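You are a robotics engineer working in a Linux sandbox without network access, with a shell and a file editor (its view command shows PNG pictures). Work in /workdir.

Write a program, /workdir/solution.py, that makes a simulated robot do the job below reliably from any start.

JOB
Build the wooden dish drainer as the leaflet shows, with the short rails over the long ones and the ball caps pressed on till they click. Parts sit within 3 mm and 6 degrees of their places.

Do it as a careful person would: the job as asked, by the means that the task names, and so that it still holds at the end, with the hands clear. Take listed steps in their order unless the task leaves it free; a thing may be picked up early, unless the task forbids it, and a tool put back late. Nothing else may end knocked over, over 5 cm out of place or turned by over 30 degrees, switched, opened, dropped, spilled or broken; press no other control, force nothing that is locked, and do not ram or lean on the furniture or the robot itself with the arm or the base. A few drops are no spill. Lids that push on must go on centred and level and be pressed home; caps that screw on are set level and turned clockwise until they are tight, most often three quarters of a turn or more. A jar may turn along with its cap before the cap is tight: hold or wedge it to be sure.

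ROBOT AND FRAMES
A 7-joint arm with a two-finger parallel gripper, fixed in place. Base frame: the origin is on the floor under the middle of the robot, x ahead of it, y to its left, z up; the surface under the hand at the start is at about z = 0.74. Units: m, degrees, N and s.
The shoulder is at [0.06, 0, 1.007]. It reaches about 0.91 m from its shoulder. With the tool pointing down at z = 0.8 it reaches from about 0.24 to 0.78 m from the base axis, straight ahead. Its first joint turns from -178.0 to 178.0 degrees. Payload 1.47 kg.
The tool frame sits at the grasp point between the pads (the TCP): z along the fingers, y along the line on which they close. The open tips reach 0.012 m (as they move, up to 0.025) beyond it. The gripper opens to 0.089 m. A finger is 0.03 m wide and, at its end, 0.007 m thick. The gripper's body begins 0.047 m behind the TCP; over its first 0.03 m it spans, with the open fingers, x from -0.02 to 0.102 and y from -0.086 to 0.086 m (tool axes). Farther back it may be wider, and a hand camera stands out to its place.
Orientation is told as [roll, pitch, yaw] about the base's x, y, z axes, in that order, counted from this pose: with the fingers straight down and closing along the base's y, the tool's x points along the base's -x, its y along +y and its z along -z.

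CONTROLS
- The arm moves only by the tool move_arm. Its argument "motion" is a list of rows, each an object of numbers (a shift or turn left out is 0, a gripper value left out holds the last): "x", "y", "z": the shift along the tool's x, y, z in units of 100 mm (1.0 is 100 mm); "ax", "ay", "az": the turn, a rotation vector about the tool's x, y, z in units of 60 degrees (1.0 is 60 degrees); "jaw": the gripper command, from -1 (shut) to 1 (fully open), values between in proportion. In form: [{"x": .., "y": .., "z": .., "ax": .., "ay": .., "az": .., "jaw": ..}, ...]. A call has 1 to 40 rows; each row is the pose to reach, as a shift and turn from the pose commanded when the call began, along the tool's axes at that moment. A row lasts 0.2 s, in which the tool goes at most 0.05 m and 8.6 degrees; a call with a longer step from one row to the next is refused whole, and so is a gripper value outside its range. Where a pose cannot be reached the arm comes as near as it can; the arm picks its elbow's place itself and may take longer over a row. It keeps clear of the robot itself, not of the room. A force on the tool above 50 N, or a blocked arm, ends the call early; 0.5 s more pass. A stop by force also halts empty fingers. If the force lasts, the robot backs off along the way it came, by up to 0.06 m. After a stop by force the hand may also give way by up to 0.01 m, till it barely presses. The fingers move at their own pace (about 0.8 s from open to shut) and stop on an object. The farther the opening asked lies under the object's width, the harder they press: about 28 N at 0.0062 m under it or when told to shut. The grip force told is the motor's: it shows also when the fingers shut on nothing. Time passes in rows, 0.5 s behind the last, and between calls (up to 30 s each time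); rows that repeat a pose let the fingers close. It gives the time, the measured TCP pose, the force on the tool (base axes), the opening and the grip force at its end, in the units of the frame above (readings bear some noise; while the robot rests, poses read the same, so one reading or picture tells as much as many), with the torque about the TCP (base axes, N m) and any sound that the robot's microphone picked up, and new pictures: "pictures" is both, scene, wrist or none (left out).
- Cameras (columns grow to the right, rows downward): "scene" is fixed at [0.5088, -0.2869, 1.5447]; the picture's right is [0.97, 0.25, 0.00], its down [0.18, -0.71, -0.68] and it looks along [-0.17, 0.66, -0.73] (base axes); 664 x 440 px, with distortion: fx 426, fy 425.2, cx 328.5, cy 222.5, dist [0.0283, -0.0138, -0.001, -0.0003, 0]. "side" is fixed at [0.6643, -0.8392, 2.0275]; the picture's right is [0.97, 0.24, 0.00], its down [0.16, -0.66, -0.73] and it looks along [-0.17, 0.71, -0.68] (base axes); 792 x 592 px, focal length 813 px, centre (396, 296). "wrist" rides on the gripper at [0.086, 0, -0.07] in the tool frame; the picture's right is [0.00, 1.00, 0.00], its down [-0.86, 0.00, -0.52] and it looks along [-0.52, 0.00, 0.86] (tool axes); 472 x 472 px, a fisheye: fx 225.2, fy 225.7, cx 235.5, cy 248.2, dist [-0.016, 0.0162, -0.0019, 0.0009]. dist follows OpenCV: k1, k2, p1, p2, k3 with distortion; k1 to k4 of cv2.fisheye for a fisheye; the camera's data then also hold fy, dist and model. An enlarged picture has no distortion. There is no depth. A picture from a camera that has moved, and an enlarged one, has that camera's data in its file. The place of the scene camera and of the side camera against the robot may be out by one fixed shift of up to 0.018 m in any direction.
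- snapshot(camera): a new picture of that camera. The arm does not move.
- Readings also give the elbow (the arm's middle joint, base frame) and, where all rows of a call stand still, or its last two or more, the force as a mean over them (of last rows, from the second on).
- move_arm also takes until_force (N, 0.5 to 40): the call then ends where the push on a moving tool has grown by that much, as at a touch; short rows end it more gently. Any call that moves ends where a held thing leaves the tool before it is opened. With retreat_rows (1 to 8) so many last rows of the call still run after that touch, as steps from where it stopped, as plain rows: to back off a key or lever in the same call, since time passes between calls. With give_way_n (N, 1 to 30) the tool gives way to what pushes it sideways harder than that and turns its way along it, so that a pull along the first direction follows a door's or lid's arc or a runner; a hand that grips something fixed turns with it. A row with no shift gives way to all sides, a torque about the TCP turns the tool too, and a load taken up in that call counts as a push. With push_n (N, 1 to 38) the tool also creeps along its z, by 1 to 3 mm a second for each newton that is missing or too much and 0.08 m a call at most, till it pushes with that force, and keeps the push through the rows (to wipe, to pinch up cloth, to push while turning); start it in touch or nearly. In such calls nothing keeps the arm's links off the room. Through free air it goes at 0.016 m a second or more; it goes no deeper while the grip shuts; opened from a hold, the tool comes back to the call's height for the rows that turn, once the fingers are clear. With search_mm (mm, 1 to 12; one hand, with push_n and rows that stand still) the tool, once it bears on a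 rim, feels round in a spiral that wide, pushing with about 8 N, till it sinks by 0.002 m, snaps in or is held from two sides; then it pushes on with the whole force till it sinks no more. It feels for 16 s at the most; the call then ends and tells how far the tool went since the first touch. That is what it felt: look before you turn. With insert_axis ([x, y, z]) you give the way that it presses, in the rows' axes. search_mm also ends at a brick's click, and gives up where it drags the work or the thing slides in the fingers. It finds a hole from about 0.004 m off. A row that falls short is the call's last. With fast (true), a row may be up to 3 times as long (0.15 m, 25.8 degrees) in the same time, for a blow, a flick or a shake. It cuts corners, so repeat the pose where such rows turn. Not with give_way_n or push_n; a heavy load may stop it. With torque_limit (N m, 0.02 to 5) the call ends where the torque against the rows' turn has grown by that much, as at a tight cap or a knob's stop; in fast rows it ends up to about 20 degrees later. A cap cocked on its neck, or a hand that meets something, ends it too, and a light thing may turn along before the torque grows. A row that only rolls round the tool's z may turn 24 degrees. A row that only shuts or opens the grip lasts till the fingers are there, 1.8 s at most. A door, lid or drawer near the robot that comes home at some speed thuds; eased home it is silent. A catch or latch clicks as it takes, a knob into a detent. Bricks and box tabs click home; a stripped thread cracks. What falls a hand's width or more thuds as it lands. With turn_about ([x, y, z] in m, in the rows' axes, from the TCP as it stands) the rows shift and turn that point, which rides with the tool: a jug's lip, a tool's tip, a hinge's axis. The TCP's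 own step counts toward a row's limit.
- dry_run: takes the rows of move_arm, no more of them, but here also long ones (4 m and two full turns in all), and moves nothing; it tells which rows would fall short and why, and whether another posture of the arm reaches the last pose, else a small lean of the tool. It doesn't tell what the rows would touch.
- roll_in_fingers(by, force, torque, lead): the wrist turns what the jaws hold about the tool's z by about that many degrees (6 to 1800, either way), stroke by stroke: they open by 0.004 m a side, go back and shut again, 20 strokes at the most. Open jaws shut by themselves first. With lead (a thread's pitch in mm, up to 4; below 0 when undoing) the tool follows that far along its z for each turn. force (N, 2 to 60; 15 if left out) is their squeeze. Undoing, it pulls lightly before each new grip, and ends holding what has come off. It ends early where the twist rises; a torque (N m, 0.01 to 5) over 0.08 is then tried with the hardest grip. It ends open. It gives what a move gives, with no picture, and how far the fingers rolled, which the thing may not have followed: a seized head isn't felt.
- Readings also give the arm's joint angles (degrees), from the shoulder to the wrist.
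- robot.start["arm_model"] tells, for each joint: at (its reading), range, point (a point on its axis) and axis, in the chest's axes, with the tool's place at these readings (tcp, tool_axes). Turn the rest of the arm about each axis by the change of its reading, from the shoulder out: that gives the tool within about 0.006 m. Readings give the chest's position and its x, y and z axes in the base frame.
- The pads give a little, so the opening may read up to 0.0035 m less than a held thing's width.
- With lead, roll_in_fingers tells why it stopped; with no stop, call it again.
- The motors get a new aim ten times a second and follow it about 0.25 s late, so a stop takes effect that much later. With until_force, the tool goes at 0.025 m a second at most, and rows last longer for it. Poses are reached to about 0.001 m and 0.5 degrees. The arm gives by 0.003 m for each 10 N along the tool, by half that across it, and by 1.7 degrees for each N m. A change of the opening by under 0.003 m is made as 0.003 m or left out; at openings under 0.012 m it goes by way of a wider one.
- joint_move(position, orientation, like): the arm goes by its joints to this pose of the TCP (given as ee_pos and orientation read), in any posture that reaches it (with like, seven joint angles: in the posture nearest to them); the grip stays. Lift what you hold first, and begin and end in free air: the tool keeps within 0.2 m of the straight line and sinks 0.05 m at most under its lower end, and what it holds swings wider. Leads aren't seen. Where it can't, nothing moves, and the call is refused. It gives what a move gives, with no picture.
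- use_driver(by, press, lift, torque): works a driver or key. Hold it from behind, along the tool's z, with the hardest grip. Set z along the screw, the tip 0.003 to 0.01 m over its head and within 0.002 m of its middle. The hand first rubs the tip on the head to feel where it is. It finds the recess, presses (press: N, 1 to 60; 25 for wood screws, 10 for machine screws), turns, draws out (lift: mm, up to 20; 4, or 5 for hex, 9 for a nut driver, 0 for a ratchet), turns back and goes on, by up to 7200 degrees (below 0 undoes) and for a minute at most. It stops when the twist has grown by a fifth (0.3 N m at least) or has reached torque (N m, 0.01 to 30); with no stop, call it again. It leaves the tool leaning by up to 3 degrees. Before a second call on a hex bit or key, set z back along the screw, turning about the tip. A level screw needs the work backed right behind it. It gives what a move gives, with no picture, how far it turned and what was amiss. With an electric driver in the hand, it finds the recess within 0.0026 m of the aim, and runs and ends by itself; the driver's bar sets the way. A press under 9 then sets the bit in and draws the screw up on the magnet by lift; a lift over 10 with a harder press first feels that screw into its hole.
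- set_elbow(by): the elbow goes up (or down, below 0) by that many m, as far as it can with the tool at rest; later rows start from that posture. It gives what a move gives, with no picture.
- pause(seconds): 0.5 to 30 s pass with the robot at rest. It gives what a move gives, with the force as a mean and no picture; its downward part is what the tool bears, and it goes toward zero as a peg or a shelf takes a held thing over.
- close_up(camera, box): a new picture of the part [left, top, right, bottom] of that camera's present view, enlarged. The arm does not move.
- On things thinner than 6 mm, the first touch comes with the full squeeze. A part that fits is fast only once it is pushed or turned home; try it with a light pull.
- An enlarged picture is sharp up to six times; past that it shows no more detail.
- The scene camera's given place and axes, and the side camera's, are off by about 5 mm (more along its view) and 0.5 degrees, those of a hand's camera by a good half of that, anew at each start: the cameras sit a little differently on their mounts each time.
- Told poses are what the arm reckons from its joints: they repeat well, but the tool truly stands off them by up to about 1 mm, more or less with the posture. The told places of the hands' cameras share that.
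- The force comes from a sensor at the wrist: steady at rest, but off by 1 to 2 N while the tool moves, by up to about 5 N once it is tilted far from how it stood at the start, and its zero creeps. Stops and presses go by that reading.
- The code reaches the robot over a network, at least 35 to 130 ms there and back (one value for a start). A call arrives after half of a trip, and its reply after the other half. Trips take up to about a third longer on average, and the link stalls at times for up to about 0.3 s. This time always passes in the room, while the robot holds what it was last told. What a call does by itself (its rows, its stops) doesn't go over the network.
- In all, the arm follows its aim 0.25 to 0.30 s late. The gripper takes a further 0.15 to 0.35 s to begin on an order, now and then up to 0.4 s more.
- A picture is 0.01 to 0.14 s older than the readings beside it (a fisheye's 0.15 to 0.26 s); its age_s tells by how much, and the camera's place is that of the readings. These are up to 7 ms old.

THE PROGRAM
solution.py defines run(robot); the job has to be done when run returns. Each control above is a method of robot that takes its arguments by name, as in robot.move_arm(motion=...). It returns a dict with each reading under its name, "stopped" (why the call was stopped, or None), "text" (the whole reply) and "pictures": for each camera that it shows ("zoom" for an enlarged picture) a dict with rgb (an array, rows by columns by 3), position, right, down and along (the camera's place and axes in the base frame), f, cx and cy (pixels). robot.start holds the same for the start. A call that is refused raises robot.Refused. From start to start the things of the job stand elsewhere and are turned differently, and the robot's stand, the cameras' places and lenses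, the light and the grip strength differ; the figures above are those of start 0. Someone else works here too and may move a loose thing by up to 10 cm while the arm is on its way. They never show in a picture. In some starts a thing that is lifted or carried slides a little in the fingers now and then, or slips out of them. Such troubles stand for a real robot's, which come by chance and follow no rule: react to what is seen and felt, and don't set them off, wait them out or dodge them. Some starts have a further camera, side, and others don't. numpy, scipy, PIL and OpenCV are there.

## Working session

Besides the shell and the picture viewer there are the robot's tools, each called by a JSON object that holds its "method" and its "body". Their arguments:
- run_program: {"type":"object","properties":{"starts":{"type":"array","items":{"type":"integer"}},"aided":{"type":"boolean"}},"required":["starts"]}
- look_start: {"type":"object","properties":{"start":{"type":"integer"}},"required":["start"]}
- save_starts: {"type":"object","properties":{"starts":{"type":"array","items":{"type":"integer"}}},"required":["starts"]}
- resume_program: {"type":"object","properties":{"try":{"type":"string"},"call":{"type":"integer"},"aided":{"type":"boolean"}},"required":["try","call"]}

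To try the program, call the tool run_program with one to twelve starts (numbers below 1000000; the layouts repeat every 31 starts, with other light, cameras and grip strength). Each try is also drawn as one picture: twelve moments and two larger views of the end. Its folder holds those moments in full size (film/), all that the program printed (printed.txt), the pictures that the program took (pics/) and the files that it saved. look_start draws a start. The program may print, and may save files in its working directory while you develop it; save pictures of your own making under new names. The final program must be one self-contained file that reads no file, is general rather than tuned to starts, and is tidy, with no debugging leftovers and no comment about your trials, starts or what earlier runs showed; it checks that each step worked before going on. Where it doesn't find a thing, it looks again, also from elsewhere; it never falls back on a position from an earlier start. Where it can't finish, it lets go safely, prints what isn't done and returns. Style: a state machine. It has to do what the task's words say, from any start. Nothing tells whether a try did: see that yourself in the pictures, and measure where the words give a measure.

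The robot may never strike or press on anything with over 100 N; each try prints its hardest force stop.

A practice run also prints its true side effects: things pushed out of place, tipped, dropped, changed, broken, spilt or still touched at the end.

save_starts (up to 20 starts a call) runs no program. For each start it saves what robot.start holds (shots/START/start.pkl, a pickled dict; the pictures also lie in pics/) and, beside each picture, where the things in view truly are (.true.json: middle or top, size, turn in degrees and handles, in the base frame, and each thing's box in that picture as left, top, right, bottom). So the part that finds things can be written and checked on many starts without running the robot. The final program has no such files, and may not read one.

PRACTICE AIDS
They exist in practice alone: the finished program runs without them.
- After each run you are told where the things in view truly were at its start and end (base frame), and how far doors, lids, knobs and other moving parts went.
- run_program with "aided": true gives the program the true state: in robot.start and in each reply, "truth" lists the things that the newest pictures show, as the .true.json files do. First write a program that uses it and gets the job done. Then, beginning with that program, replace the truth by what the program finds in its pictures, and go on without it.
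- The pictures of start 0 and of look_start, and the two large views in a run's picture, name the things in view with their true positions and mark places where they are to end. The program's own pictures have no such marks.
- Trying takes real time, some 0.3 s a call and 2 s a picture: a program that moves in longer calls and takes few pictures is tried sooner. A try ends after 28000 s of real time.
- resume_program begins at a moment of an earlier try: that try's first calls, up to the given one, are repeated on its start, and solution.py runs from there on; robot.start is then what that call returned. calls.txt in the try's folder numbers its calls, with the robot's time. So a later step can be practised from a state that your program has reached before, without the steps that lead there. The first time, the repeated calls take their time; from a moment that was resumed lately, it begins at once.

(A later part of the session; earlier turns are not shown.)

```bash
cd /workdir && cat dev/s0_head.py dev/s1_geom.py dev/s2_view.py dev/s3_edges.py
```

```text
"""Builds the wooden dish drainer: pegs, posts, long rails, short rails, ball caps, cutlery pot."""
import cv2
import numpy as np
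from scipy import ndimage
from scipy.optimize import least_squares
from scipy.spatial.transform import Rotation

X, Y, Z = np.eye(3)


# ---------------------------------------------------------------- geometry

def unit(v):
    return v / (np.linalg.norm(v, axis=-1, keepdims=True) + 1e-12)


def wrap(degrees):
    return (degrees + 180.0) % 360.0 - 180.0


def turn(axis, degrees):
    """Rotation matrix (or stack of them) about a unit axis."""
    return Rotation.from_rotvec(np.multiply.outer(degrees, axis), degrees=True).as_matrix()


def bearing(v):
    return np.degrees(np.arctan2(v[..., 1], v[..., 0]))


def level(degrees):
    """Horizontal unit vector with that bearing."""
    a = np.radians(degrees)
    return np.stack([np.cos(a), np.sin(a), np.zeros_like(a)], -1)


def angle_between(a, b):
    return np.degrees(np.arccos(np.clip(np.sum(unit(a) * unit(b), -1), -1, 1)))


def at_height(p, z):
    return np.array([p[0], p[1], z])


def tool_axes(heading, lean=0.0):
    """Tool pointing down, its x along `heading`, the fingers leaning that way by `lean` degrees."""
    return turn(Z, heading) @ np.diag([1.0, -1.0, -1.0]) @ turn(Y, lean)


class Pose:
    """A rigid placement; `a @ b` chains two, `a(points)` maps points."""

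    def __init__(self, p=(0, 0, 0), R=None):
        self.p = np.array(p, float)
        self.R = np.eye(3) if R is None else np.array(R, float)

    @staticmethod
    def flat(x, y, z, yaw):
        return Pose((x, y, z), turn(Z, yaw))

    def __call__(self, points):
        return np.asarray(points) @ self.R.T + self.p

    def __matmul__(self, other):
        return Pose(self(other.p), self.R @ other.R)

    def inverse(self):
        return Pose(-self.R.T @ self.p, self.R.T)

    def shifted(self, by):
        return Pose(self.p + by, self.R)

    def nudged(self, step):
        """Moved along its own axes by step[:3] (mm) and turned about them by step[3:] (degrees)."""
        return self @ Pose(step[:3] / 1000, Rotation.from_rotvec(step[3:], degrees=True).as_matrix())

    def gap_to(self, other):
        """Distance and angle to another pose."""
        angle = Rotation.from_matrix(self.R.T @ other.R).magnitude()
        return np.linalg.norm(self.p - other.p), np.degrees(angle)

    @property
    def yaw(self):
        return bearing(self.R[:, 0])


# ---------------------------------------------------------------- pictures

class View:
    """A picture with its camera. `fix` corrects the camera's told place (see Pose.nudged)."""

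    def __init__(self, picture, fix):
        self.rgb = picture["rgb"].astype(np.float32)
        self.height, self.width = self.rgb.shape[:2]
        axes = np.array([picture[k] for k in ("right", "down", "along")]).T
        self.told = Pose(picture["position"], Rotation.from_matrix(axes).as_matrix())
        self.pose = self.told.nudged(fix)
        self.focal = np.array([picture["f"], picture.get("fy", picture["f"])])
        self.centre = np.array([picture["cx"], picture["cy"]])
        self.model = picture.get("model")
        self.dist = picture.get("dist")
        self.screens = []

    @property
    def eye(self):
        return self.pose.p

    def project(self, points):
        q = (np.asarray(points) - self.eye) @ self.pose.R
        xy, depth = q[..., :2], q[..., 2:]
        if self.model == "fisheye":
            radius = np.linalg.norm(xy, axis=-1, keepdims=True) + 1e-12
            theta = np.minimum(np.arctan2(radius, depth), 1.7)
            xy = xy / radius * theta * np.polyval([*self.dist[::-1], 1], theta ** 2)
        else:
            xy = np.clip(xy / np.maximum(depth, 1e-6), -20, 20)
            if self.model:
                k1, k2, p1, p2, k3 = self.dist
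                r2 = np.minimum(np.sum(xy ** 2, -1, keepdims=True), 1.5)
                slant = np.array([p2, p1])
                xy = xy * (np.polyval([k3, k2, k1, 1], r2) + 2 * (xy @ slant)[..., None]) + r2 * slant
        return xy * self.focal + self.centre

    def rays(self, pixels):
        """Unit rays (base frame) through pixels."""
        xy = (np.asarray(pixels, float) - self.centre) / self.focal
        if self.model == "fisheye":
            radius = np.linalg.norm(xy, axis=-1, keepdims=True) + 1e-12
            theta = radius
            for _ in range(5):
                theta = radius / np.polyval([*self.dist[::-1], 1], theta ** 2)
            q = np.concatenate([xy / radius * np.sin(theta), np.cos(theta)], -1)
        else:
            if self.model:
                xy = cv2.undistortPoints(xy.reshape(-1, 1, 2), np.eye(3), np.array(self.dist)).reshape(xy.shape)
            q = np.concatenate([xy, np.ones_like(xy[..., :1])], -1)
        return unit(q) @ self.pose.R.T

    def on_plane(self, pixels, z):
        rays = self.rays(pixels)
        return self.eye + rays * (z - self.eye[2]) / np.minimum(rays[..., 2:], -1e-6)

    def inside(self, pixels):
        ok = np.all((pixels >= 1) & (pixels <= [self.width - 2, self.height - 2]), -1)
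        if self.model == "fisheye":
            ok &= np.linalg.norm((pixels - self.centre) / self.focal, axis=-1) < 1.08
        return ok

    def sample(self, points, image=None):
        """Values of the picture (or of another image of its size) at points; NaN outside it."""
        image = self.rgb if image is None else image
        pixels = self.project(points)
        rows = pixels.reshape(-1, pixels.shape[-2], 2).astype(np.float32)
        values = np.concatenate([cv2.remap(image, rows[i:i + 30000], None, cv2.INTER_LINEAR)
                                 for i in range(0, len(rows), 30000)])
        values = values.reshape(pixels.shape[:-1] + image.shape[2:])
        values[~self.inside(pixels)] = np.nan
        return values

    def pixel_size(self, point):
        """Width in metres that one pixel covers at a point."""
        d = np.asarray(point) - self.eye
        slant = 1.0 if self.model == "fisheye" else np.maximum(unit(d) @ self.pose.R[:, 2], 0.2) ** 1.5
        return np.linalg.norm(d, axis=-1) * slant / self.focal[0]

    def hidden(self, points):
        """Which points lie behind something that is known to stand in the way."""
        blocked = np.zeros(points.shape[:-1], bool)
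        for box in self.screens:
            blocked |= box.hides(self.eye, points)
        return blocked


# ---------------------------------------------------------------- solids and edge models

class Box:
    """An oriented box, used both as an obstacle and as something that blocks the view."""

    def __init__(self, pose, low, high, owner=None):
        low, high = np.array(low, float), np.array(high, float)
        self.pose = pose @ Pose((low + high) / 2)
        self.half = np.abs(high - low) / 2
        self.owner = owner

    def moved(self, pose):
        return Box(pose @ self.pose, -self.half, self.half, self.owner)

    def distance(self, points):
        q = np.abs((points - self.pose.p) @ self.pose.R) - self.half
        return np.linalg.norm(np.maximum(q, 0), axis=-1) + np.minimum(q.max(-1), 0)

    def hides(self, eye, points, slack=0.002):
        start = (eye - self.pose.p) @ self.pose.R
        if np.all(np.abs(start) < self.half):
            return np.zeros(points.shape[:-1], bool)
        way = (points - eye) @ self.pose.R + 1e-12
        a, b = (-self.half - start) / way, (self.half - start) / way
        enter, leave = np.minimum(a, b).max(-1), np.maximum(a, b).min(-1)
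        return (enter < leave) & (leave > 0) & (enter < 1 - slack / np.linalg.norm(way, axis=-1))


BRIGHT, DARK, EITHER = 1.0, -1.0, 0.0


def edge_rows(points, tangents, outward, sign):
    """Edge samples as rows: point, tangent, outward direction, and whether the inside is BRIGHT or DARK."""
    points, tangents, outward = np.broadcast_arrays(points, tangents, outward)
    return np.column_stack([points, tangents, outward, np.full(len(points), sign)])


def line_edges(a, b, outward, sign, spacing):
    a, b = np.array(a, float), np.array(b, float)
    count = max(2, int(np.linalg.norm(b - a) / spacing))
    return edge_rows(a + np.outer((np.arange(count) + 0.5) / count, b - a), unit(b - a), outward, sign)


def arc_edges(centre, radius, sign, count=16, middle=0.0, span=360.0):
    angles = middle + span * ((np.arange(count) + 0.5) / count - 0.5)
    return edge_rows(np.array(centre) + radius * level(angles), level(angles + 90), level(angles), sign)


def rectangle_edges(length, width, z, sign, spacing, corner=0.002):
    a, b = length / 2, width / 2
    sides = [line_edges((corner - a, s * b, z), (a - corner, s * b, z), s * Y, sign, spacing) for s in (1, -1)]
    ends = [line_edges((s * a, corner - b, z), (s * a, b - corner, z), s * X, sign, spacing) for s in (1, -1)]
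    return np.vstack(sides + ends)


def place_edges(edges, pose):
    return np.column_stack([pose(edges[:, :3]), edges[:, 3:6] @ pose.R.T, edges[:, 6:9] @ pose.R.T, edges[:, 9]])


def turned_edges(sections, eye, sign):
    """Outline of a turned part, given as (radius, from z, to z) sections, seen from `eye` in its own frame."""
    facing, away = bearing(eye), np.hypot(eye[0], eye[1])
    rows = []
    for i, (radius, low, high) in enumerate(sections):
        spread = np.degrees(np.arccos(min(radius / away, 1.0)))
        for side in (facing - spread, facing + spread):
            foot = radius * level(side)
            rows.append(line_edges(foot + low * Z, foot + high * Z, level(side), sign, 0.004))
        for z, up, neighbour in ((low, -1, i - 1), (high, 1, i + 1)):
            if 0 <= neighbour < len(sections) and sections[neighbour][0] > radius:
                continue
            face_shows = up * (eye[2] - z) > 0
            rows.append(arc_edges(z * Z, radius, sign, 12, facing + 180 * face_shows, 150))
    edges = np.vstack(rows)
    shown = np.ones(len(edges), bool)
    steps = np.arange(0.003, 0.06, 0.002)[:, None, None]
    probes = edges[:, :3] + steps * unit(eye - edges[:, :3])
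    for radius, low, high in sections:
        within = (np.hypot(probes[..., 0], probes[..., 1]) < radius - 0.0005)
        shown &= ~np.any(within & (probes[..., 2] > low) & (probes[..., 2] < high), 0)
    return edges[shown]


# ---------------------------------------------------------------- finding and fitting

def ground_grid(centre, half, z, step):
    """Points of a level square, rows along y and columns along x."""
    ticks = np.arange(-half, half + step / 2, step)
    x, y = np.meshgrid(centre[0] + ticks, centre[1] + ticks)
    return np.stack([x, y, np.full_like(x, z)], -1)


def slope_map(view, grid):
    """Direction of the brightness slope over a level grid, its strength saturating at 1."""
    grey = np.log(view.sample(grid)[..., 1:].mean(-1) + 12)
    grey[view.hidden(grid)] = np.nan
    slope = np.nan_to_num(np.dstack(np.gradient(grey)[::-1])).astype(np.float32)
    slope = cv2.GaussianBlur(slope, (0, 0), 0.7)
    return cv2.GaussianBlur(slope / (np.linalg.norm(slope, axis=-1, keepdims=True) + 0.04), (0, 0), 0.6)


def search_flat(view, edges, z, centre, half, yaws, step=0.0025, count=1):
    """The best placements (score, pose) of a model of level edges within `half` of `centre`."""
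    size = int(np.linalg.norm(edges[:, :2], axis=1).max() / step) + 2
    scores = 0
    for height in np.unique(edges[:, 2]):
        grid = ground_grid(centre, half + size * step, z + height, step)
        slope, layer = slope_map(view, grid), []
        for yaw in yaws:
            turned = place_edges(edges[edges[:, 2] == height], Pose(R=turn(Z, yaw)))
            cells = np.round(turned[:, :2] / step).astype(int) + size
            pattern = np.zeros((2 * size + 1, 2 * size + 1, 2), np.float32)
            np.add.at(pattern, (cells[:, 1], cells[:, 0]), -turned[:, 9:] * turned[:, 6:8] / len(edges))
            layer.append(cv2.matchTemplate(slope, pattern, cv2.TM_CCORR))
        scores = scores + np.array(layer)
    best, which = np.max(scores, 0), np.argmax(scores, 0)
    found = []
    for _ in range(count):
        row, col = np.unravel_index(np.argmax(best), best.shape)
        x, y, _ = grid[row + size, col + size]
        found.append((float(best[row, col]), Pose.flat(x, y, z, yaws[which[row, col]])))
        cv2.circle(best, (int(col), int(row)), int(0.02 / step), -1.0, -1)
    return found


def observe_edges(view, edges, reach):
    """Looks across each placed edge sample for the nearest strong edge in the picture.

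    Returns which samples are in sight, which of those showed an edge, and where the edges were seen.
    """
    points, tangents = edges[:, :3], edges[:, 3:6]
    across = unit(np.cross(tangents, points - view.eye))
    across *= np.sign(np.sum(across * edges[:, 6:9], -1, keepdims=True) + 1e-9)
    pixel = view.pixel_size(points)
    step = np.maximum(pixel * 0.6, reach / 14)
    ticks = np.arange(-18, 19)
    probes = points[:, None] + (step[:, None] * ticks)[..., None] * across[:, None]
    slide = (np.maximum(pixel, 0.0002)[:, None] * tangents)[:, None]
    profile = np.mean([view.sample(probes + k * slide) for k in (-1, 0, 1)], 0)
    in_sight = ~np.isnan(profile[:, 12:-12]).any((1, 2)) & ~view.hidden(points)
    profile = np.where(np.isnan(profile), np.nan_to_num(profile[:, 18:19]), profile)
    slope = ndimage.gaussian_filter1d(profile, 1.5, axis=1, order=1)
    slope /= ndimage.gaussian_filter1d(profile, 8, axis=1) + 20
    strength = np.where(edges[:, 9:] == EITHER, np.sqrt(np.mean(slope ** 2, -1)), -edges[:, 9:] * slope.mean(-1))
    offsets = np.abs(ticks) * step[:, None] / np.maximum(reach, 2 * pixel)[:, None]
    peaks = (strength >= np.roll(strength, 1, 1)) & (strength > np.roll(strength, -1, 1)) & (offsets <= 1)
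    merit = np.where(peaks, np.sqrt(np.maximum(strength, 0)) * (1 - 0.5 * offsets ** 2), 0)
    k = np.clip(np.argmax(merit, 1), 1, len(ticks) - 2)
    rows = np.arange(len(edges))
    before, top, after = (strength[rows, k + d] for d in (-1, 0, 1))
    shift = ticks[k] + np.clip((before - after) / (2 * (before - 2 * top + after) - 1e-9), -0.5, 0.5)
    seen = in_sight & (merit[rows, k] > 0) & (top > 0.009)
    return in_sight, seen, points + (shift * step)[:, None] * across


def edge_errors(eye, rays, edges):
    """How far each ray passes from its edge, in mm."""
    return np.sum(unit(np.cross(edges[:, 3:6], rays)) * (edges[:, :3] - eye), -1) * 1000


class Fit:
    """Fits an edge model to pictures.

    `model(eye)` gives the edges in the thing's frame; `spread` is how far (mm, degrees) the pose may be off
    along and about the axes of `frame` (by default its own), with 0 for what is known.
    """

    def __init__(self, model, pose, views, spread, reaches, frame=None):
        spread = np.array(spread, float)
        free = spread > 0
        frame = pose if frame is None else frame
        mount = frame.inverse() @ pose
        change = np.zeros(6)

        def posed(values):
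            change[free] = values
            return frame.nudged(change) @ mount

        def errors(values):
            guess = posed(values)
            return np.concatenate([edge_errors(view.eye, rays, place_edges(edges, guess)) / noise
                                   for view, edges, rays, noise in self.sightings])

        values = np.zeros(free.sum())
        for reach in reaches:
            self.pose = posed(values)
            in_sight = self._observe(model, views, reach)
            for _ in range(4):
                now = errors(values)
                slopes = np.array([errors(values + 0.01 * d) - now for d in np.eye(len(values))]).T / 0.01
                weights = 1 / (1 + (now / 1.5) ** 2) / 4
                stiffness = slopes.T @ (slopes * weights[:, None]) + np.diag(spread[free] ** -2.0)
                values = values - np.linalg.solve(stiffness, slopes.T @ (weights * now) + values / spread[free] ** 2)
        self.pose = posed(values)
        self.change = change
        self.doubt = np.zeros(6)
        self.doubt[free] = np.sqrt(np.diag(np.linalg.inv(stiffness)))
        self.support = int(np.sum(np.abs(errors(values)) < 2))
        self.share = self.support / max(in_sight, 12)

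    def _observe(self, model, views, reach):
        self.sightings, total = [], 0
        for view in views:
            edges = model(self.pose.inverse()(view.eye))
            in_sight, seen, points = observe_edges(view, place_edges(edges, self.pose), reach)
            noise = 1000 * np.maximum(view.pixel_size(points[seen]) * 0.3, max(reach / 8, 0.00012))
            self.sightings.append((view, edges[seen], unit(points[seen] - view.eye), noise))
            total += in_sight.sum()
        return total
```

```bash
cd /workdir && cat dev/s4_arm.py dev/dbg.py dev/off.py dev/t2.py mont.py
```

```text
# ---------------------------------------------------------------- the arm

UPPER_ARM, FOREARM, FOREARM_KINK, WRIST_OFFSET, HAND_LENGTH = 0.2977, 0.3512, 12.75, 0.076, 0.247
FULL_GAP = 0.0889
POINTING_DOWN = np.diag([-1.0, 1.0, -1.0])


def tip_reach(gap):
    """How far the finger tips stand beyond the TCP at an opening."""
    return np.sqrt(0.055 ** 2 - (gap / 2 - 0.009) ** 2) - 0.030


def hand_boxes(gap):
    """The hand's solids in the tool frame, fingers first."""
    tip, inner, here = tip_reach(gap), gap / 2, Pose()
    boxes = []
    for s in (1, -1):
        boxes += [Box(here, (-0.016, s * inner, tip - 0.011), (0.016, s * (inner + 0.0075), tip)),
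                  Box(here, (-0.016, s * inner, tip - 0.038), (0.016, s * (inner + 0.015), tip - 0.010))]
    for s in (1, -1):
        boxes += [Box(here, (-0.018, s * (inner + 0.004), tip - 0.055), (0.018, s * (inner + 0.026), tip - 0.036)),
                  Box(here, (-0.016, s * (inner + 0.004), -0.085), (0.016, s * (0.056 + gap / 3), tip - 0.052))]
    return boxes + [Box(here, (-0.021, -0.052, -0.080), (0.021, 0.052, -0.046)),
                    Box(here, (-0.038, -0.052, -0.170), (0.038, 0.052, -0.080)),
                    Box(here, (-0.064, -0.020, -0.120), (-0.030, 0.020, -0.076)),
                    Box(here, (0.068, -0.020, -0.105), (0.110, 0.020, -0.046)),
                    Box(here, (0.030, -0.010, -0.135), (0.090, 0.010, -0.085))]


def skin(boxes, spacing=0.011):
    """Points spread over the surfaces of boxes."""
    points = []
    for box in boxes:
        ticks = [np.linspace(-h, h, max(2, int(np.ceil(2 * h / spacing)) + 1)) for h in box.half]
        grid = np.stack(np.meshgrid(*ticks), -1).reshape(-1, 3)
        points.append(box.pose(grid[np.any(np.isclose(np.abs(grid), box.half), 1)]))
    return np.vstack(points)


class Posture:
    """How the arm stands, with its elbow up, for a tool pose."""

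    def __init__(self, shoulder, pose):
        axis = pose.R[:, 2]
        self.flange = pose.p - HAND_LENGTH * axis
        forearm = unit((self.flange - shoulder) * [1, 1, 0])
        for _ in range(6):
            offset = unit(forearm - (forearm @ axis) * axis)
            self.wrist = self.flange - WRIST_OFFSET * offset
            way = self.wrist - shoulder
            self.span = np.linalg.norm(way)
            out = unit(way * [1, 1, 0])
            cosine = (UPPER_ARM ** 2 + self.span ** 2 - FOREARM ** 2) / (2 * UPPER_ARM * self.span)
            rise = np.arcsin(way[2] / self.span) + np.arccos(np.clip(cosine, -1, 1))
            self.elbow = shoulder + UPPER_ARM * (np.cos(rise) * out + np.sin(rise) * Z)
            dip = np.arctan2((self.wrist - self.elbow)[2], (self.wrist - self.elbow) @ out) - np.radians(FOREARM_KINK)
            forearm = np.cos(dip) * out + np.sin(dip) * Z
        self.bend = np.degrees(np.arccos(forearm @ axis))
        self.swivel = np.degrees(np.arccos(np.clip(np.cross(axis, offset) @ np.cross(out, Z), -1, 1)))
        self.roll = np.degrees(np.arctan2(-offset @ pose.R[:, 1], offset @ pose.R[:, 0]))

    @property
    def easy(self):
        """Within reach and well away from the joints' limits and the wrist's dead point."""
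        return 0.19 < self.span < 0.636 and 18 < self.bend < 150 and self.swivel < 85 and abs(self.roll) < 155

    def spine(self):
        """Points along the middle of the wrist and forearm."""
        return np.vstack([np.linspace(self.flange, self.wrist, 3), np.linspace(self.wrist, self.elbow, 6)])


class Arm:
    """Moves the tool in the base frame and keeps the latest readings."""

    def __init__(self, robot):
        self.robot = robot
        self.shoulder = np.array(robot.start["chest position"]) + robot.start["arm_model"]["point"][1]
        self.jaw = 1.0
        self.read(robot.start)
        self.aim = self.pose

    def read(self, reply):
        turned = Rotation.from_euler("xyz", reply["orientation"], degrees=True).as_matrix()
        self.pose = Pose(reply["ee_pos"], turned @ POINTING_DOWN)
        self.force = np.array(reply.get("mean force", reply["wrist_force"]))
        self.torque = np.array(reply["wrist_torque"])
        self.gap = reply["finger_gap"]
        self.joints = np.array(reply["joint angles"])
        self.reply = reply

    def posture(self, pose):
        return Posture(self.shoulder, pose)

    def polar(self, pose):
        """A pose as bearing, radius, height, lean (two) and twist, all told from the shoulder's axis."""
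        out = pose.p - self.shoulder
        local = turn(Z, -bearing(out)) @ pose.R
        lean = unit(np.cross(-Z, local[:, 2])) * angle_between(-Z, local[:, 2])
        twist = bearing(Rotation.from_rotvec(-lean, degrees=True).apply(local[:, 0]))
        return np.array([bearing(out), np.hypot(out[0], out[1]), pose.p[2], lean[0], lean[1], twist])

    def from_polar(self, polar):
        heading, radius, z, lean_x, lean_y, twist = polar
        lean = Rotation.from_rotvec([lean_x, lean_y, 0], degrees=True).as_matrix()
        return Pose(at_height(self.shoulder + radius * level(heading), z), turn(Z, heading) @ lean @ tool_axes(twist))

    def run(self, poses, **options):
        """Sends poses as rows. Returns why the arm stopped early, or None."""
        for first in range(0, len(poses), 40):
            batch, back = poses[first:first + 40], self.aim.inverse()
            rows = []
            for pose in batch:
                step = back @ pose
                values = np.r_[step.p * 10, Rotation.from_matrix(step.R).as_rotvec(degrees=True) / 60]
                rows.append(dict(zip(("x", "y", "z", "ax", "ay", "az"), values.tolist()), jaw=self.jaw))
            self.read(self.robot.move_arm(motion=rows, **options))
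            if self.reply["stopped"]:
                self.aim = self.pose
                return self.reply["stopped"]
            self.aim = batch[-1]
        return None

    def line(self, goal, step=0.02, rest=0, **options):
        """A straight move in rows of at most `step`, then `rest` rows standing still."""
        distance, angle = self.aim.gap_to(goal)
        count = int(max(1, np.ceil(distance / step), np.ceil(angle / 5)))
        swing = Rotation.from_matrix(self.aim.R.T @ goal.R).as_rotvec()
        poses = [Pose(self.aim.p + t * (goal.p - self.aim.p), self.aim.R @ Rotation.from_rotvec(t * swing).as_matrix())
                 for t in np.arange(1, count + 1) / count]
        return self.run(poses + [goal] * rest, **options)

    def set_gap(self, gap):
        self.jaw = float(np.clip(2 * gap / FULL_GAP - 1, -1, 1))

    def grip(self, gap):
        """Opens or shuts the fingers at rest."""
        self.set_gap(gap)
        self.run([self.aim] * 3)

    def jump(self, goal):
        """Goes to a pose by the joints, into the elbow-up posture."""
        angles = Rotation.from_matrix(goal.R @ POINTING_DOWN).as_euler("xyz", degrees=True)
        heading, *_, twist = self.polar(goal)
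        self.read(self.robot.joint_move(position=goal.p.tolist(), orientation=angles.tolist(),
                                        like=[float(heading), -15, 0, 115, 0, 65, float(-twist)]))
        self.aim = self.pose if self.reply["stopped"] else goal


# ---- development only
import pickle, time
LOG=[]
_F=open('debug.txt','w')
def dbg(*a):
    print(*[np.array2string(x,precision=4,suppress_small=True,max_line_width=300) if isinstance(x,np.ndarray) else (round(float(x),4) if isinstance(x,(float,np.floating)) else x) for x in a],file=_F,flush=True)
import pickle,sys,glob
sys.path.insert(0,'/workdir')
from mont import mont
for f in sorted(glob.glob('/workdir/dev/s[0-9]*.py')): exec(compile(open(f).read(),f,'exec'))
def rect(v,pose,xr,yr,res,grid=0.02):
    u,w=np.meshgrid(np.arange(*xr,res),np.arange(yr[1],yr[0],-res))
    im=np.nan_to_num(v.sample(pose(np.stack([u,w,0*u],-1)),v.rgb.astype(np.float32)))[...,::-1].astype(np.uint8).copy()
    if grid:
        ov=im.copy()
        for g in np.arange(np.ceil(xr[0]/grid)*grid,xr[1],grid):
            k=int(round((g-xr[0])/res)); cv2.line(ov,(k,0),(k,9999),(255,128,0),1); cv2.putText(im,f'{g*1000:.0f}',(k,10),0,.33,(0,255,255)); cv2.putText(ov,f'{g*1000:.0f}',(k,10),0,.33,(0,255,255))
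        for g in np.arange(np.ceil(yr[0]/grid)*grid,yr[1],grid):
            k=int(round((yr[1]-g)/res)); cv2.line(ov,(0,k),(9999,k),(255,128,0),1); cv2.putText(im,f'{g*1000:.0f}',(0,k),0,.33,(0,255,255)); cv2.putText(ov,f'{g*1000:.0f}',(0,k),0,.33,(0,255,255))
        im=cv2.addWeighted(im,.65,ov,.35,0)
    return im
def truth(r,name): return [t for t in r['truth'] if name in t['name']]
def draw(v,edges,pose=None,scale=2,col=(0,0,255),im=None):
    if im is None: im=cv2.resize(v.rgb[...,::-1].astype(np.uint8),None,fx=scale,fy=scale,interpolation=cv2.INTER_CUBIC)
    P=edges[:,:3] if pose is None else pose(edges[:,:3])
    for u in (v.project(P)+.5)*scale-.5:
        if np.all(np.abs(u)<5000): cv2.circle(im,(int(u[0]*16),int(u[1]*16)),16,col,-1,cv2.LINE_AA,4)
    return im
exec(open('/workdir/dev/off.py').read())
L=pickle.load(open('runs/005_start1/log.pkl','rb'))
HOLES=[(x,y,0) for x in(-.132,.132) for y in (-.102,.102)]+[(x,y,0) for x in(-.088,-.044,0) for y in (-.04,.04)]
BE=np.vstack([rectangle_edges(.3,.24,0,BRIGHT,.012)]+[arc_edges(h,.0072,DARK,16) for h in HOLES]+[arc_edges((.072,0,0),.0303,DARK,32)])
def calib(pics):
    fix=np.zeros(6); B=Pose.flat(.413,.015,.764,-90)
    for it,reach in enumerate((.005,.002,.001)):
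        S=[]
        for p,st in pics:
            v=View(p,fix); v.screens=[b.moved(Pose(st['p'],st['R'])) for b in hand_boxes(.089)]
            E=place_edges(BE,B); _,seen,pts=observe_edges(v,E,reach)
            S.append((v.told,BE[seen],unit(pts[seen]-v.eye)@v.pose.R,np.maximum(v.pixel_size(pts[seen])*300,reach*120)))
        def res(x):
            b=B.nudged(np.array([x[6],x[7],0,0,0,x[8]]))
            o=[x[:6]/[3,3,3,.3,.3,.3]]
            for t,e,r,n in S:
                c=t.nudged(x[:6]); o.append(edge_errors(c.p,r@c.R.T,place_edges(e,b))/n/2)
            return np.concatenate(o)
        f=least_squares(res,np.r_[fix,0,0,0],loss='soft_l1'); fix=f.x[:6]; B=B.nudged(np.array([f.x[6],f.x[7],0,0,0,f.x[8]]))
    print(len(pics),fix.round(2),B.p.round(4),round(B.yaw,2),np.median(abs(f.fun)))
    return fix
fish=[(r['pictures']['wrist'],st) for t,r,st in L if t=='board']; zo=[(r['pictures']['zoom'],st) for t,r,st in L if t=='boardz']
calib(fish); fix=calib(zo); calib([fish[i] for i in (1,3,4)])
Zs=[(r['pictures']['zoom'],st) for tag,r,st in L if tag=='railz']
for p,st in Zs:
    v=View(p,fix)
    for c,ln in (((.454,.28),.292),((.451,.336),.232)):
      for s in (1,-1):
        P=Pose.flat(*c,.772,3)@Pose((s*(ln/2-.014),0,0)); E=arc_edges((0,0,0),.0055,DARK,40)
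        if not v.inside(v.project(P.p)): continue
        F=Fit(lambda e:E,P,[v],[3,3,0,0,0,0],[.003,.0015]); _,seen,pts=observe_edges(v,place_edges(E,F.pose),.0015)
        q=F.pose.inverse()(v.on_plane(v.project(pts[seen]),.772))
        E2=line_edges((s*.014,-.01,0),(s*.014,.01,0),s*X,BRIGHT,.002); _,seen,pts=observe_edges(v,place_edges(E2,F.pose),.003)
        q2=F.pose.inverse()(v.on_plane(v.project(pts[seen]),.772))
        print('rail',ln,F.pose.p.round(4),'r',np.median(np.hypot(q[:,0],q[:,1])).round(5),'end',np.median(q2[:,0]).round(4))
Zs=[(r['pictures']['zoom'],st) for tag,r,st in L if tag=='postz']
ims=[]
SEC=[(.006,.001,.014),(.010,.014,.061),(.005,.061,.092)]
for k in (0,2):
    p,st=Zs[k]; v=View(p,fix); P=Pose((.55,-.228,.754+(st['p'][2]-.815)*(k==2)))
    m=lambda e:turned_edges(SEC,e,EITHER)
    F=Fit(m,P,[v],[2,2,0,0,0,0],[.002,.001]); print(F.pose.p,F.share)
    ims.append(draw(v,m(F.pose.inverse()(v.eye)),F.pose))
p,st=Zs[6]; v=View(p,np.zeros(6)); T=Pose(st['p'],st['R']); P=T@Pose((0,0,.061),np.diag([1,-1,-1.]))
F=Fit(m,P,[v],[0,5,5,1,0,0],[.005,.003,.001]); ims.append(draw(v,m(F.pose.inverse()(v.eye)),F.pose,3)[200:1144,500:1444])
for name,z,r in (('foot',0,.003),('body lo',.014,.008),('body hi',.061,.008),('top',.093,.002)):
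    E=line_edges((0,r-.001,z),(0,r+.001,z),Z,EITHER,.0005); _,seen,pts=observe_edges(v,place_edges(E,F.pose),.003); print(name,F.pose.inverse()(pts)[:,2].round(4))
mont(ims,'v/m1.png',3,640)
import sys, cv2, numpy as np
def mont(files, out, cols=3, w=660):
    ims=[]
    for f in files:
        im=cv2.imread(f) if isinstance(f,str) else f
        h=int(im.shape[0]*w/im.shape[1]); ims.append(cv2.resize(im,(w,h),interpolation=cv2.INTER_AREA if w<im.shape[1] else cv2.INTER_CUBIC))
    H=max(i.shape[0] for i in ims)
    ims=[cv2.copyMakeBorder(i,0,H-i.shape[0],0,0,cv2.BORDER_CONSTANT) for i in ims]
    while len(ims)%cols: ims.append(np.zeros_like(ims[0]))
    cv2.imwrite(out,np.vstack([np.hstack(ims[i:i+cols]) for i in range(0,len(ims),cols)]))
if __name__=='__main__':
    mont(sys.argv[4:],sys.argv[1],int(sys.argv[2]),int(sys.argv[3]))
```

```bash
cd /workdir && ls runs runs/006_start31 runs/006_start31/pics shots/0 && cat dev/e3.py && cat shots/0/pics/*scene*.true.json | head -c 3000; ls shots/0/pics
```

```text
runs:
002_start0
003_start10
004_start1
005_start1
006_start31
006_start32
006_start33
006_start34
006_start35
006_start36
006_start37
006_start38
006_start39
006_start40
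006_start41
006_start42
007_start2

runs/006_start31:
calls.txt
film
film.png
log.pkl
pics
printed.txt
solution.py

runs/006_start31/pics:
000_scene.json
000_scene.png
000_side.json
000_side.png
000_wrist.json
000_wrist.png
002_scene.json
002_scene.png
002_wrist.json
002_wrist.png
004_scene.json
004_scene.png
004_wrist.json
004_wrist.png
006_scene.json
006_scene.png
006_wrist.json
006_wrist.png

shots/0:
pics
start.pkl
def run(robot):
    a=Arm(robot)
    def show(t,goal=None):
        g=goal or a.aim
        e=g.inverse()@a.pose; P=a.posture(a.pose)
        dbg(t,'err',np.round((a.pose.p-g.p)*1000,1),np.round(Rotation.from_matrix(e.R).as_rotvec(degrees=True),2),'F',a.force,'T',a.torque,a.gap,a.reply['time_s'],a.joints[[2,4,5,6]],np.round([P.swivel,P.bend,P.roll,P.span],2),(a.reply['stopped'] or '')[:40],[k for k in a.reply if 'sound' in k])
    g=Pose((.46,-.195,.98),tool_axes(-90))
    a.jump(g); show('jump')
    for i in range(3): a.run([a.aim]); show('hold')
    for d,st in (((0,0,-.06),.03),((.0003,0,0),.01),((.0003,0,0),.01),((-.001,.0005,0),.01),((.05,0,.02),.04),((-.05,0,0),.01)):
        a.line(a.aim.shifted(d),st); show(str(d))
        a.run([a.aim]); show('hold')
        a.run([a.aim]*3); show('hold')
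    a.grip(.03); show('grip')
    g=Pose((.46,-.195,.84),tool_axes(-90))
    a.line(g,.015,rest=1); show('down')
    a.grip(0); show('shut')
    a.line(g.shifted((0,0,.04)),.01); show('up')
    for off in (0,.001,.002,.003,.012):
        a.line(g.shifted((off,0,.024)),.01,rest=1); show(f'over {off}')
        a.line(g.shifted((off,0,-.003)),.002,until_force=4); show('in',g); dbg(a.reply['stopped'])
        a.run([a.aim]*3); show('hold',g)
        a.line(a.aim.shifted((0,0,.025)),.01); show('up')
    a.line(g.shifted((.003,0,.024)),.01,rest=1); show(f'over {off}')
    a.line(g.shifted((.003,0,-.003)),.001,until_force=2); show('in',g)
    a.run([a.aim]*3,push_n=10,search_mm=5); show('search',g); dbg(a.reply['text'])
    a.aim=a.pose
    a.grip(.03); show('open',g)
    a.line(a.aim.shifted((0,0,.15)),.03); show('up')
    for h,l,p in ((-40,25,(.75,-.3,.93)),(60,30,(.5,-.2,1.0)),(-90,30,(.4,-.2,1.)),(-20,-30,(.4,-.2,1.)),(-20,20,(.28,-.1,1.))):
        a.jump(Pose(p,tool_axes(h,l))); show('lean'); dbg(a.polar(a.pose), a.from_polar(a.polar(a.pose)).gap_to(a.pose))
{"time_s": 0.0, "things": [{"name": "drilled drainer board", "centre": [0.341, 0.489, 0.752], "size": [0.3, 0.24, 0.024], "yaw": -40.0, "tilt": 0, "foot_top_z": [0.74, 0.764], "box": [271, 156, 413, 265]}, {"name": "plate peg", "centre": [0.463, 0.258, 0.807], "size": [0.012, 0.012, 0.11], "yaw": -45.0, "tilt": 0, "foot_top_z": [0.752, 0.862], "box": [366, 252, 375, 284]}, {"name": "plate peg", "centre": [0.513, 0.208, 0.807], "size": [0.012, 0.012, 0.11], "yaw": -45.0, "tilt": 0, "foot_top_z": [0.752, 0.862], "box": [385, 277, 396, 307]}, {"name": "plate peg", "centre": [0.562, 0.159, 0.807], "size": [0.012, 0.012, 0.11], "yaw": -45.0, "tilt": 0, "foot_top_z": [0.752, 0.862], "box": [405, 302, 418, 333]}, {"name": "plate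 peg", "centre": [0.506, 0.3, 0.807], "size": [0.012, 0.012, 0.11], "yaw": -45.0, "tilt": 0, "foot_top_z": [0.752, 0.862], "box": [388, 241, 399, 272]}, {"name": "plate peg", "centre": [0.555, 0.251, 0.807], "size": [0.012, 0.012, 0.11], "yaw": -45.0, "tilt": 0, "foot_top_z": [0.752, 0.862], "box": [408, 264, 420, 295]}, {"name": "plate peg", "centre": [0.605, 0.201, 0.807], "size": [0.012, 0.012, 0.11], "yaw": -45.0, "tilt": 0, "foot_top_z": [0.752, 0.862], "box": [428, 289, 443, 320]}, {"name": "corner post", "centre": [0.55, 0.369, 0.8], "size": [0.02, 0.02, 0.093], "yaw": -45.0, "tilt": 0, "foot_top_z": [0.754, 0.847], "box": [410, 227, 422, 253]}, {"name": "corner post", "centre": [0.591, 0.328, 0.8], "size": [0.02, 0.02, 0.093], "yaw": -45.0, "tilt": 0, "foot_top_z": [0.754, 0.847], "box": [426, 244, 439, 271]}, {"name": "corner post", "centre": [0.632, 0.287, 0.8], "size": [0.02, 0.02, 0.093], "yaw": -45.0, "tilt": 0, "foot_top_z": [0.754, 0.847], "box": [443, 263, 458, 290]}, {"name": "corner post", "centre": [0.673, 0.246, 0.8], "size": [0.02, 0.02, 0.093], "yaw": -45.0, "tilt": 0, "foot_top_z": [0.754, 0.847], "box": [462, 283, 478, 310]}, {"name": "long rail", "centre": [-0.01, 0.739, 0.767], "size": [0.292, 0.024, 0.01], "yaw": 59.0, "tilt": 0, "foot_top_z": [0.762, 0.772], "box": [207, 107, 287, 150]}, {"name": "short rail", "centre": [0.038, 0.71, 0.767], "size": [0.232, 0.024, 0.01], "yaw": 59.0, "tilt": 0, "foot_top_z": [0.762, 0.772], "box": [226, 117, 291, 154]}, {"name": "long rail", "centre": [0.086, 0.681, 0.767], "size": [0.292, 0.024, 0.01], "yaw": 59.0, "tilt": 0, "foot_top_z": [0.762, 0.772], "box": [230, 121, 311, 168]}, {"name": "short rail", "centre": [0.134, 0.652, 0.767], "size": [0.232, 0.024, 0.01], "yaw": 59.0, "tilt": 0, "foot_top_z": [0.762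, 0.772], "box": [250, 132, 316, 172]}, {"name": "cutlery pot", "centre": [0.482, 0.121, 0.807], "size": [0.059, 0.059, 0.11], "yaw": 156.0, "tilt": 0, "foot_top_z": [0.752, 0.862], "box": [350, 299, 385, 355]}]}000_scene.json
000_scene.png
000_scene.true.json
000_side.json
000_side.png
000_side.true.json
000_wrist.json
000_wrist.png
000_wrist.true.json
```

View /workdir/start0/pics/000_scene.png

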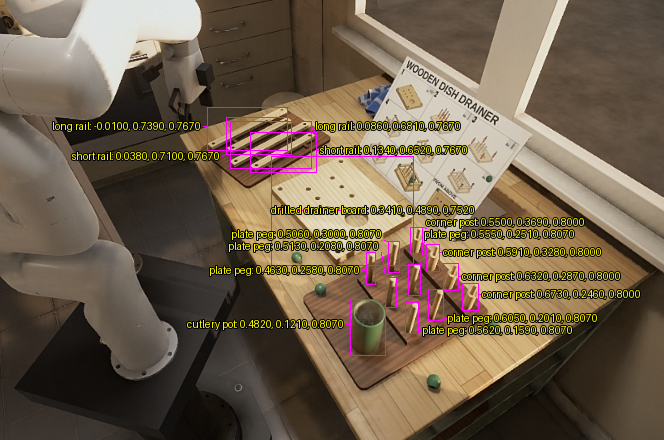

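```bash
cd /workdir && python3 mont.py v/m1.png 6 330 $(for s in 31 32 33 34 35 36; do for k in 002 004 006; do echo runs/006_start$s/pics/${k}_wrist.png; done; done) && python3 mont.py v/m2.png 6 330 $(for s in 37 38 39 40 41 42; do for k in 002 004 006; do echo runs/006_start$s/pics/${k}_wrist.png; done; done) && python3 mont.py v/m3.png 4 500 $(for s in 31 32 33 34 35 36 37 38 39 40 41 42; do echo runs/006_start$s/pics/000_scene.png; done)
```

```text
(no output)
```

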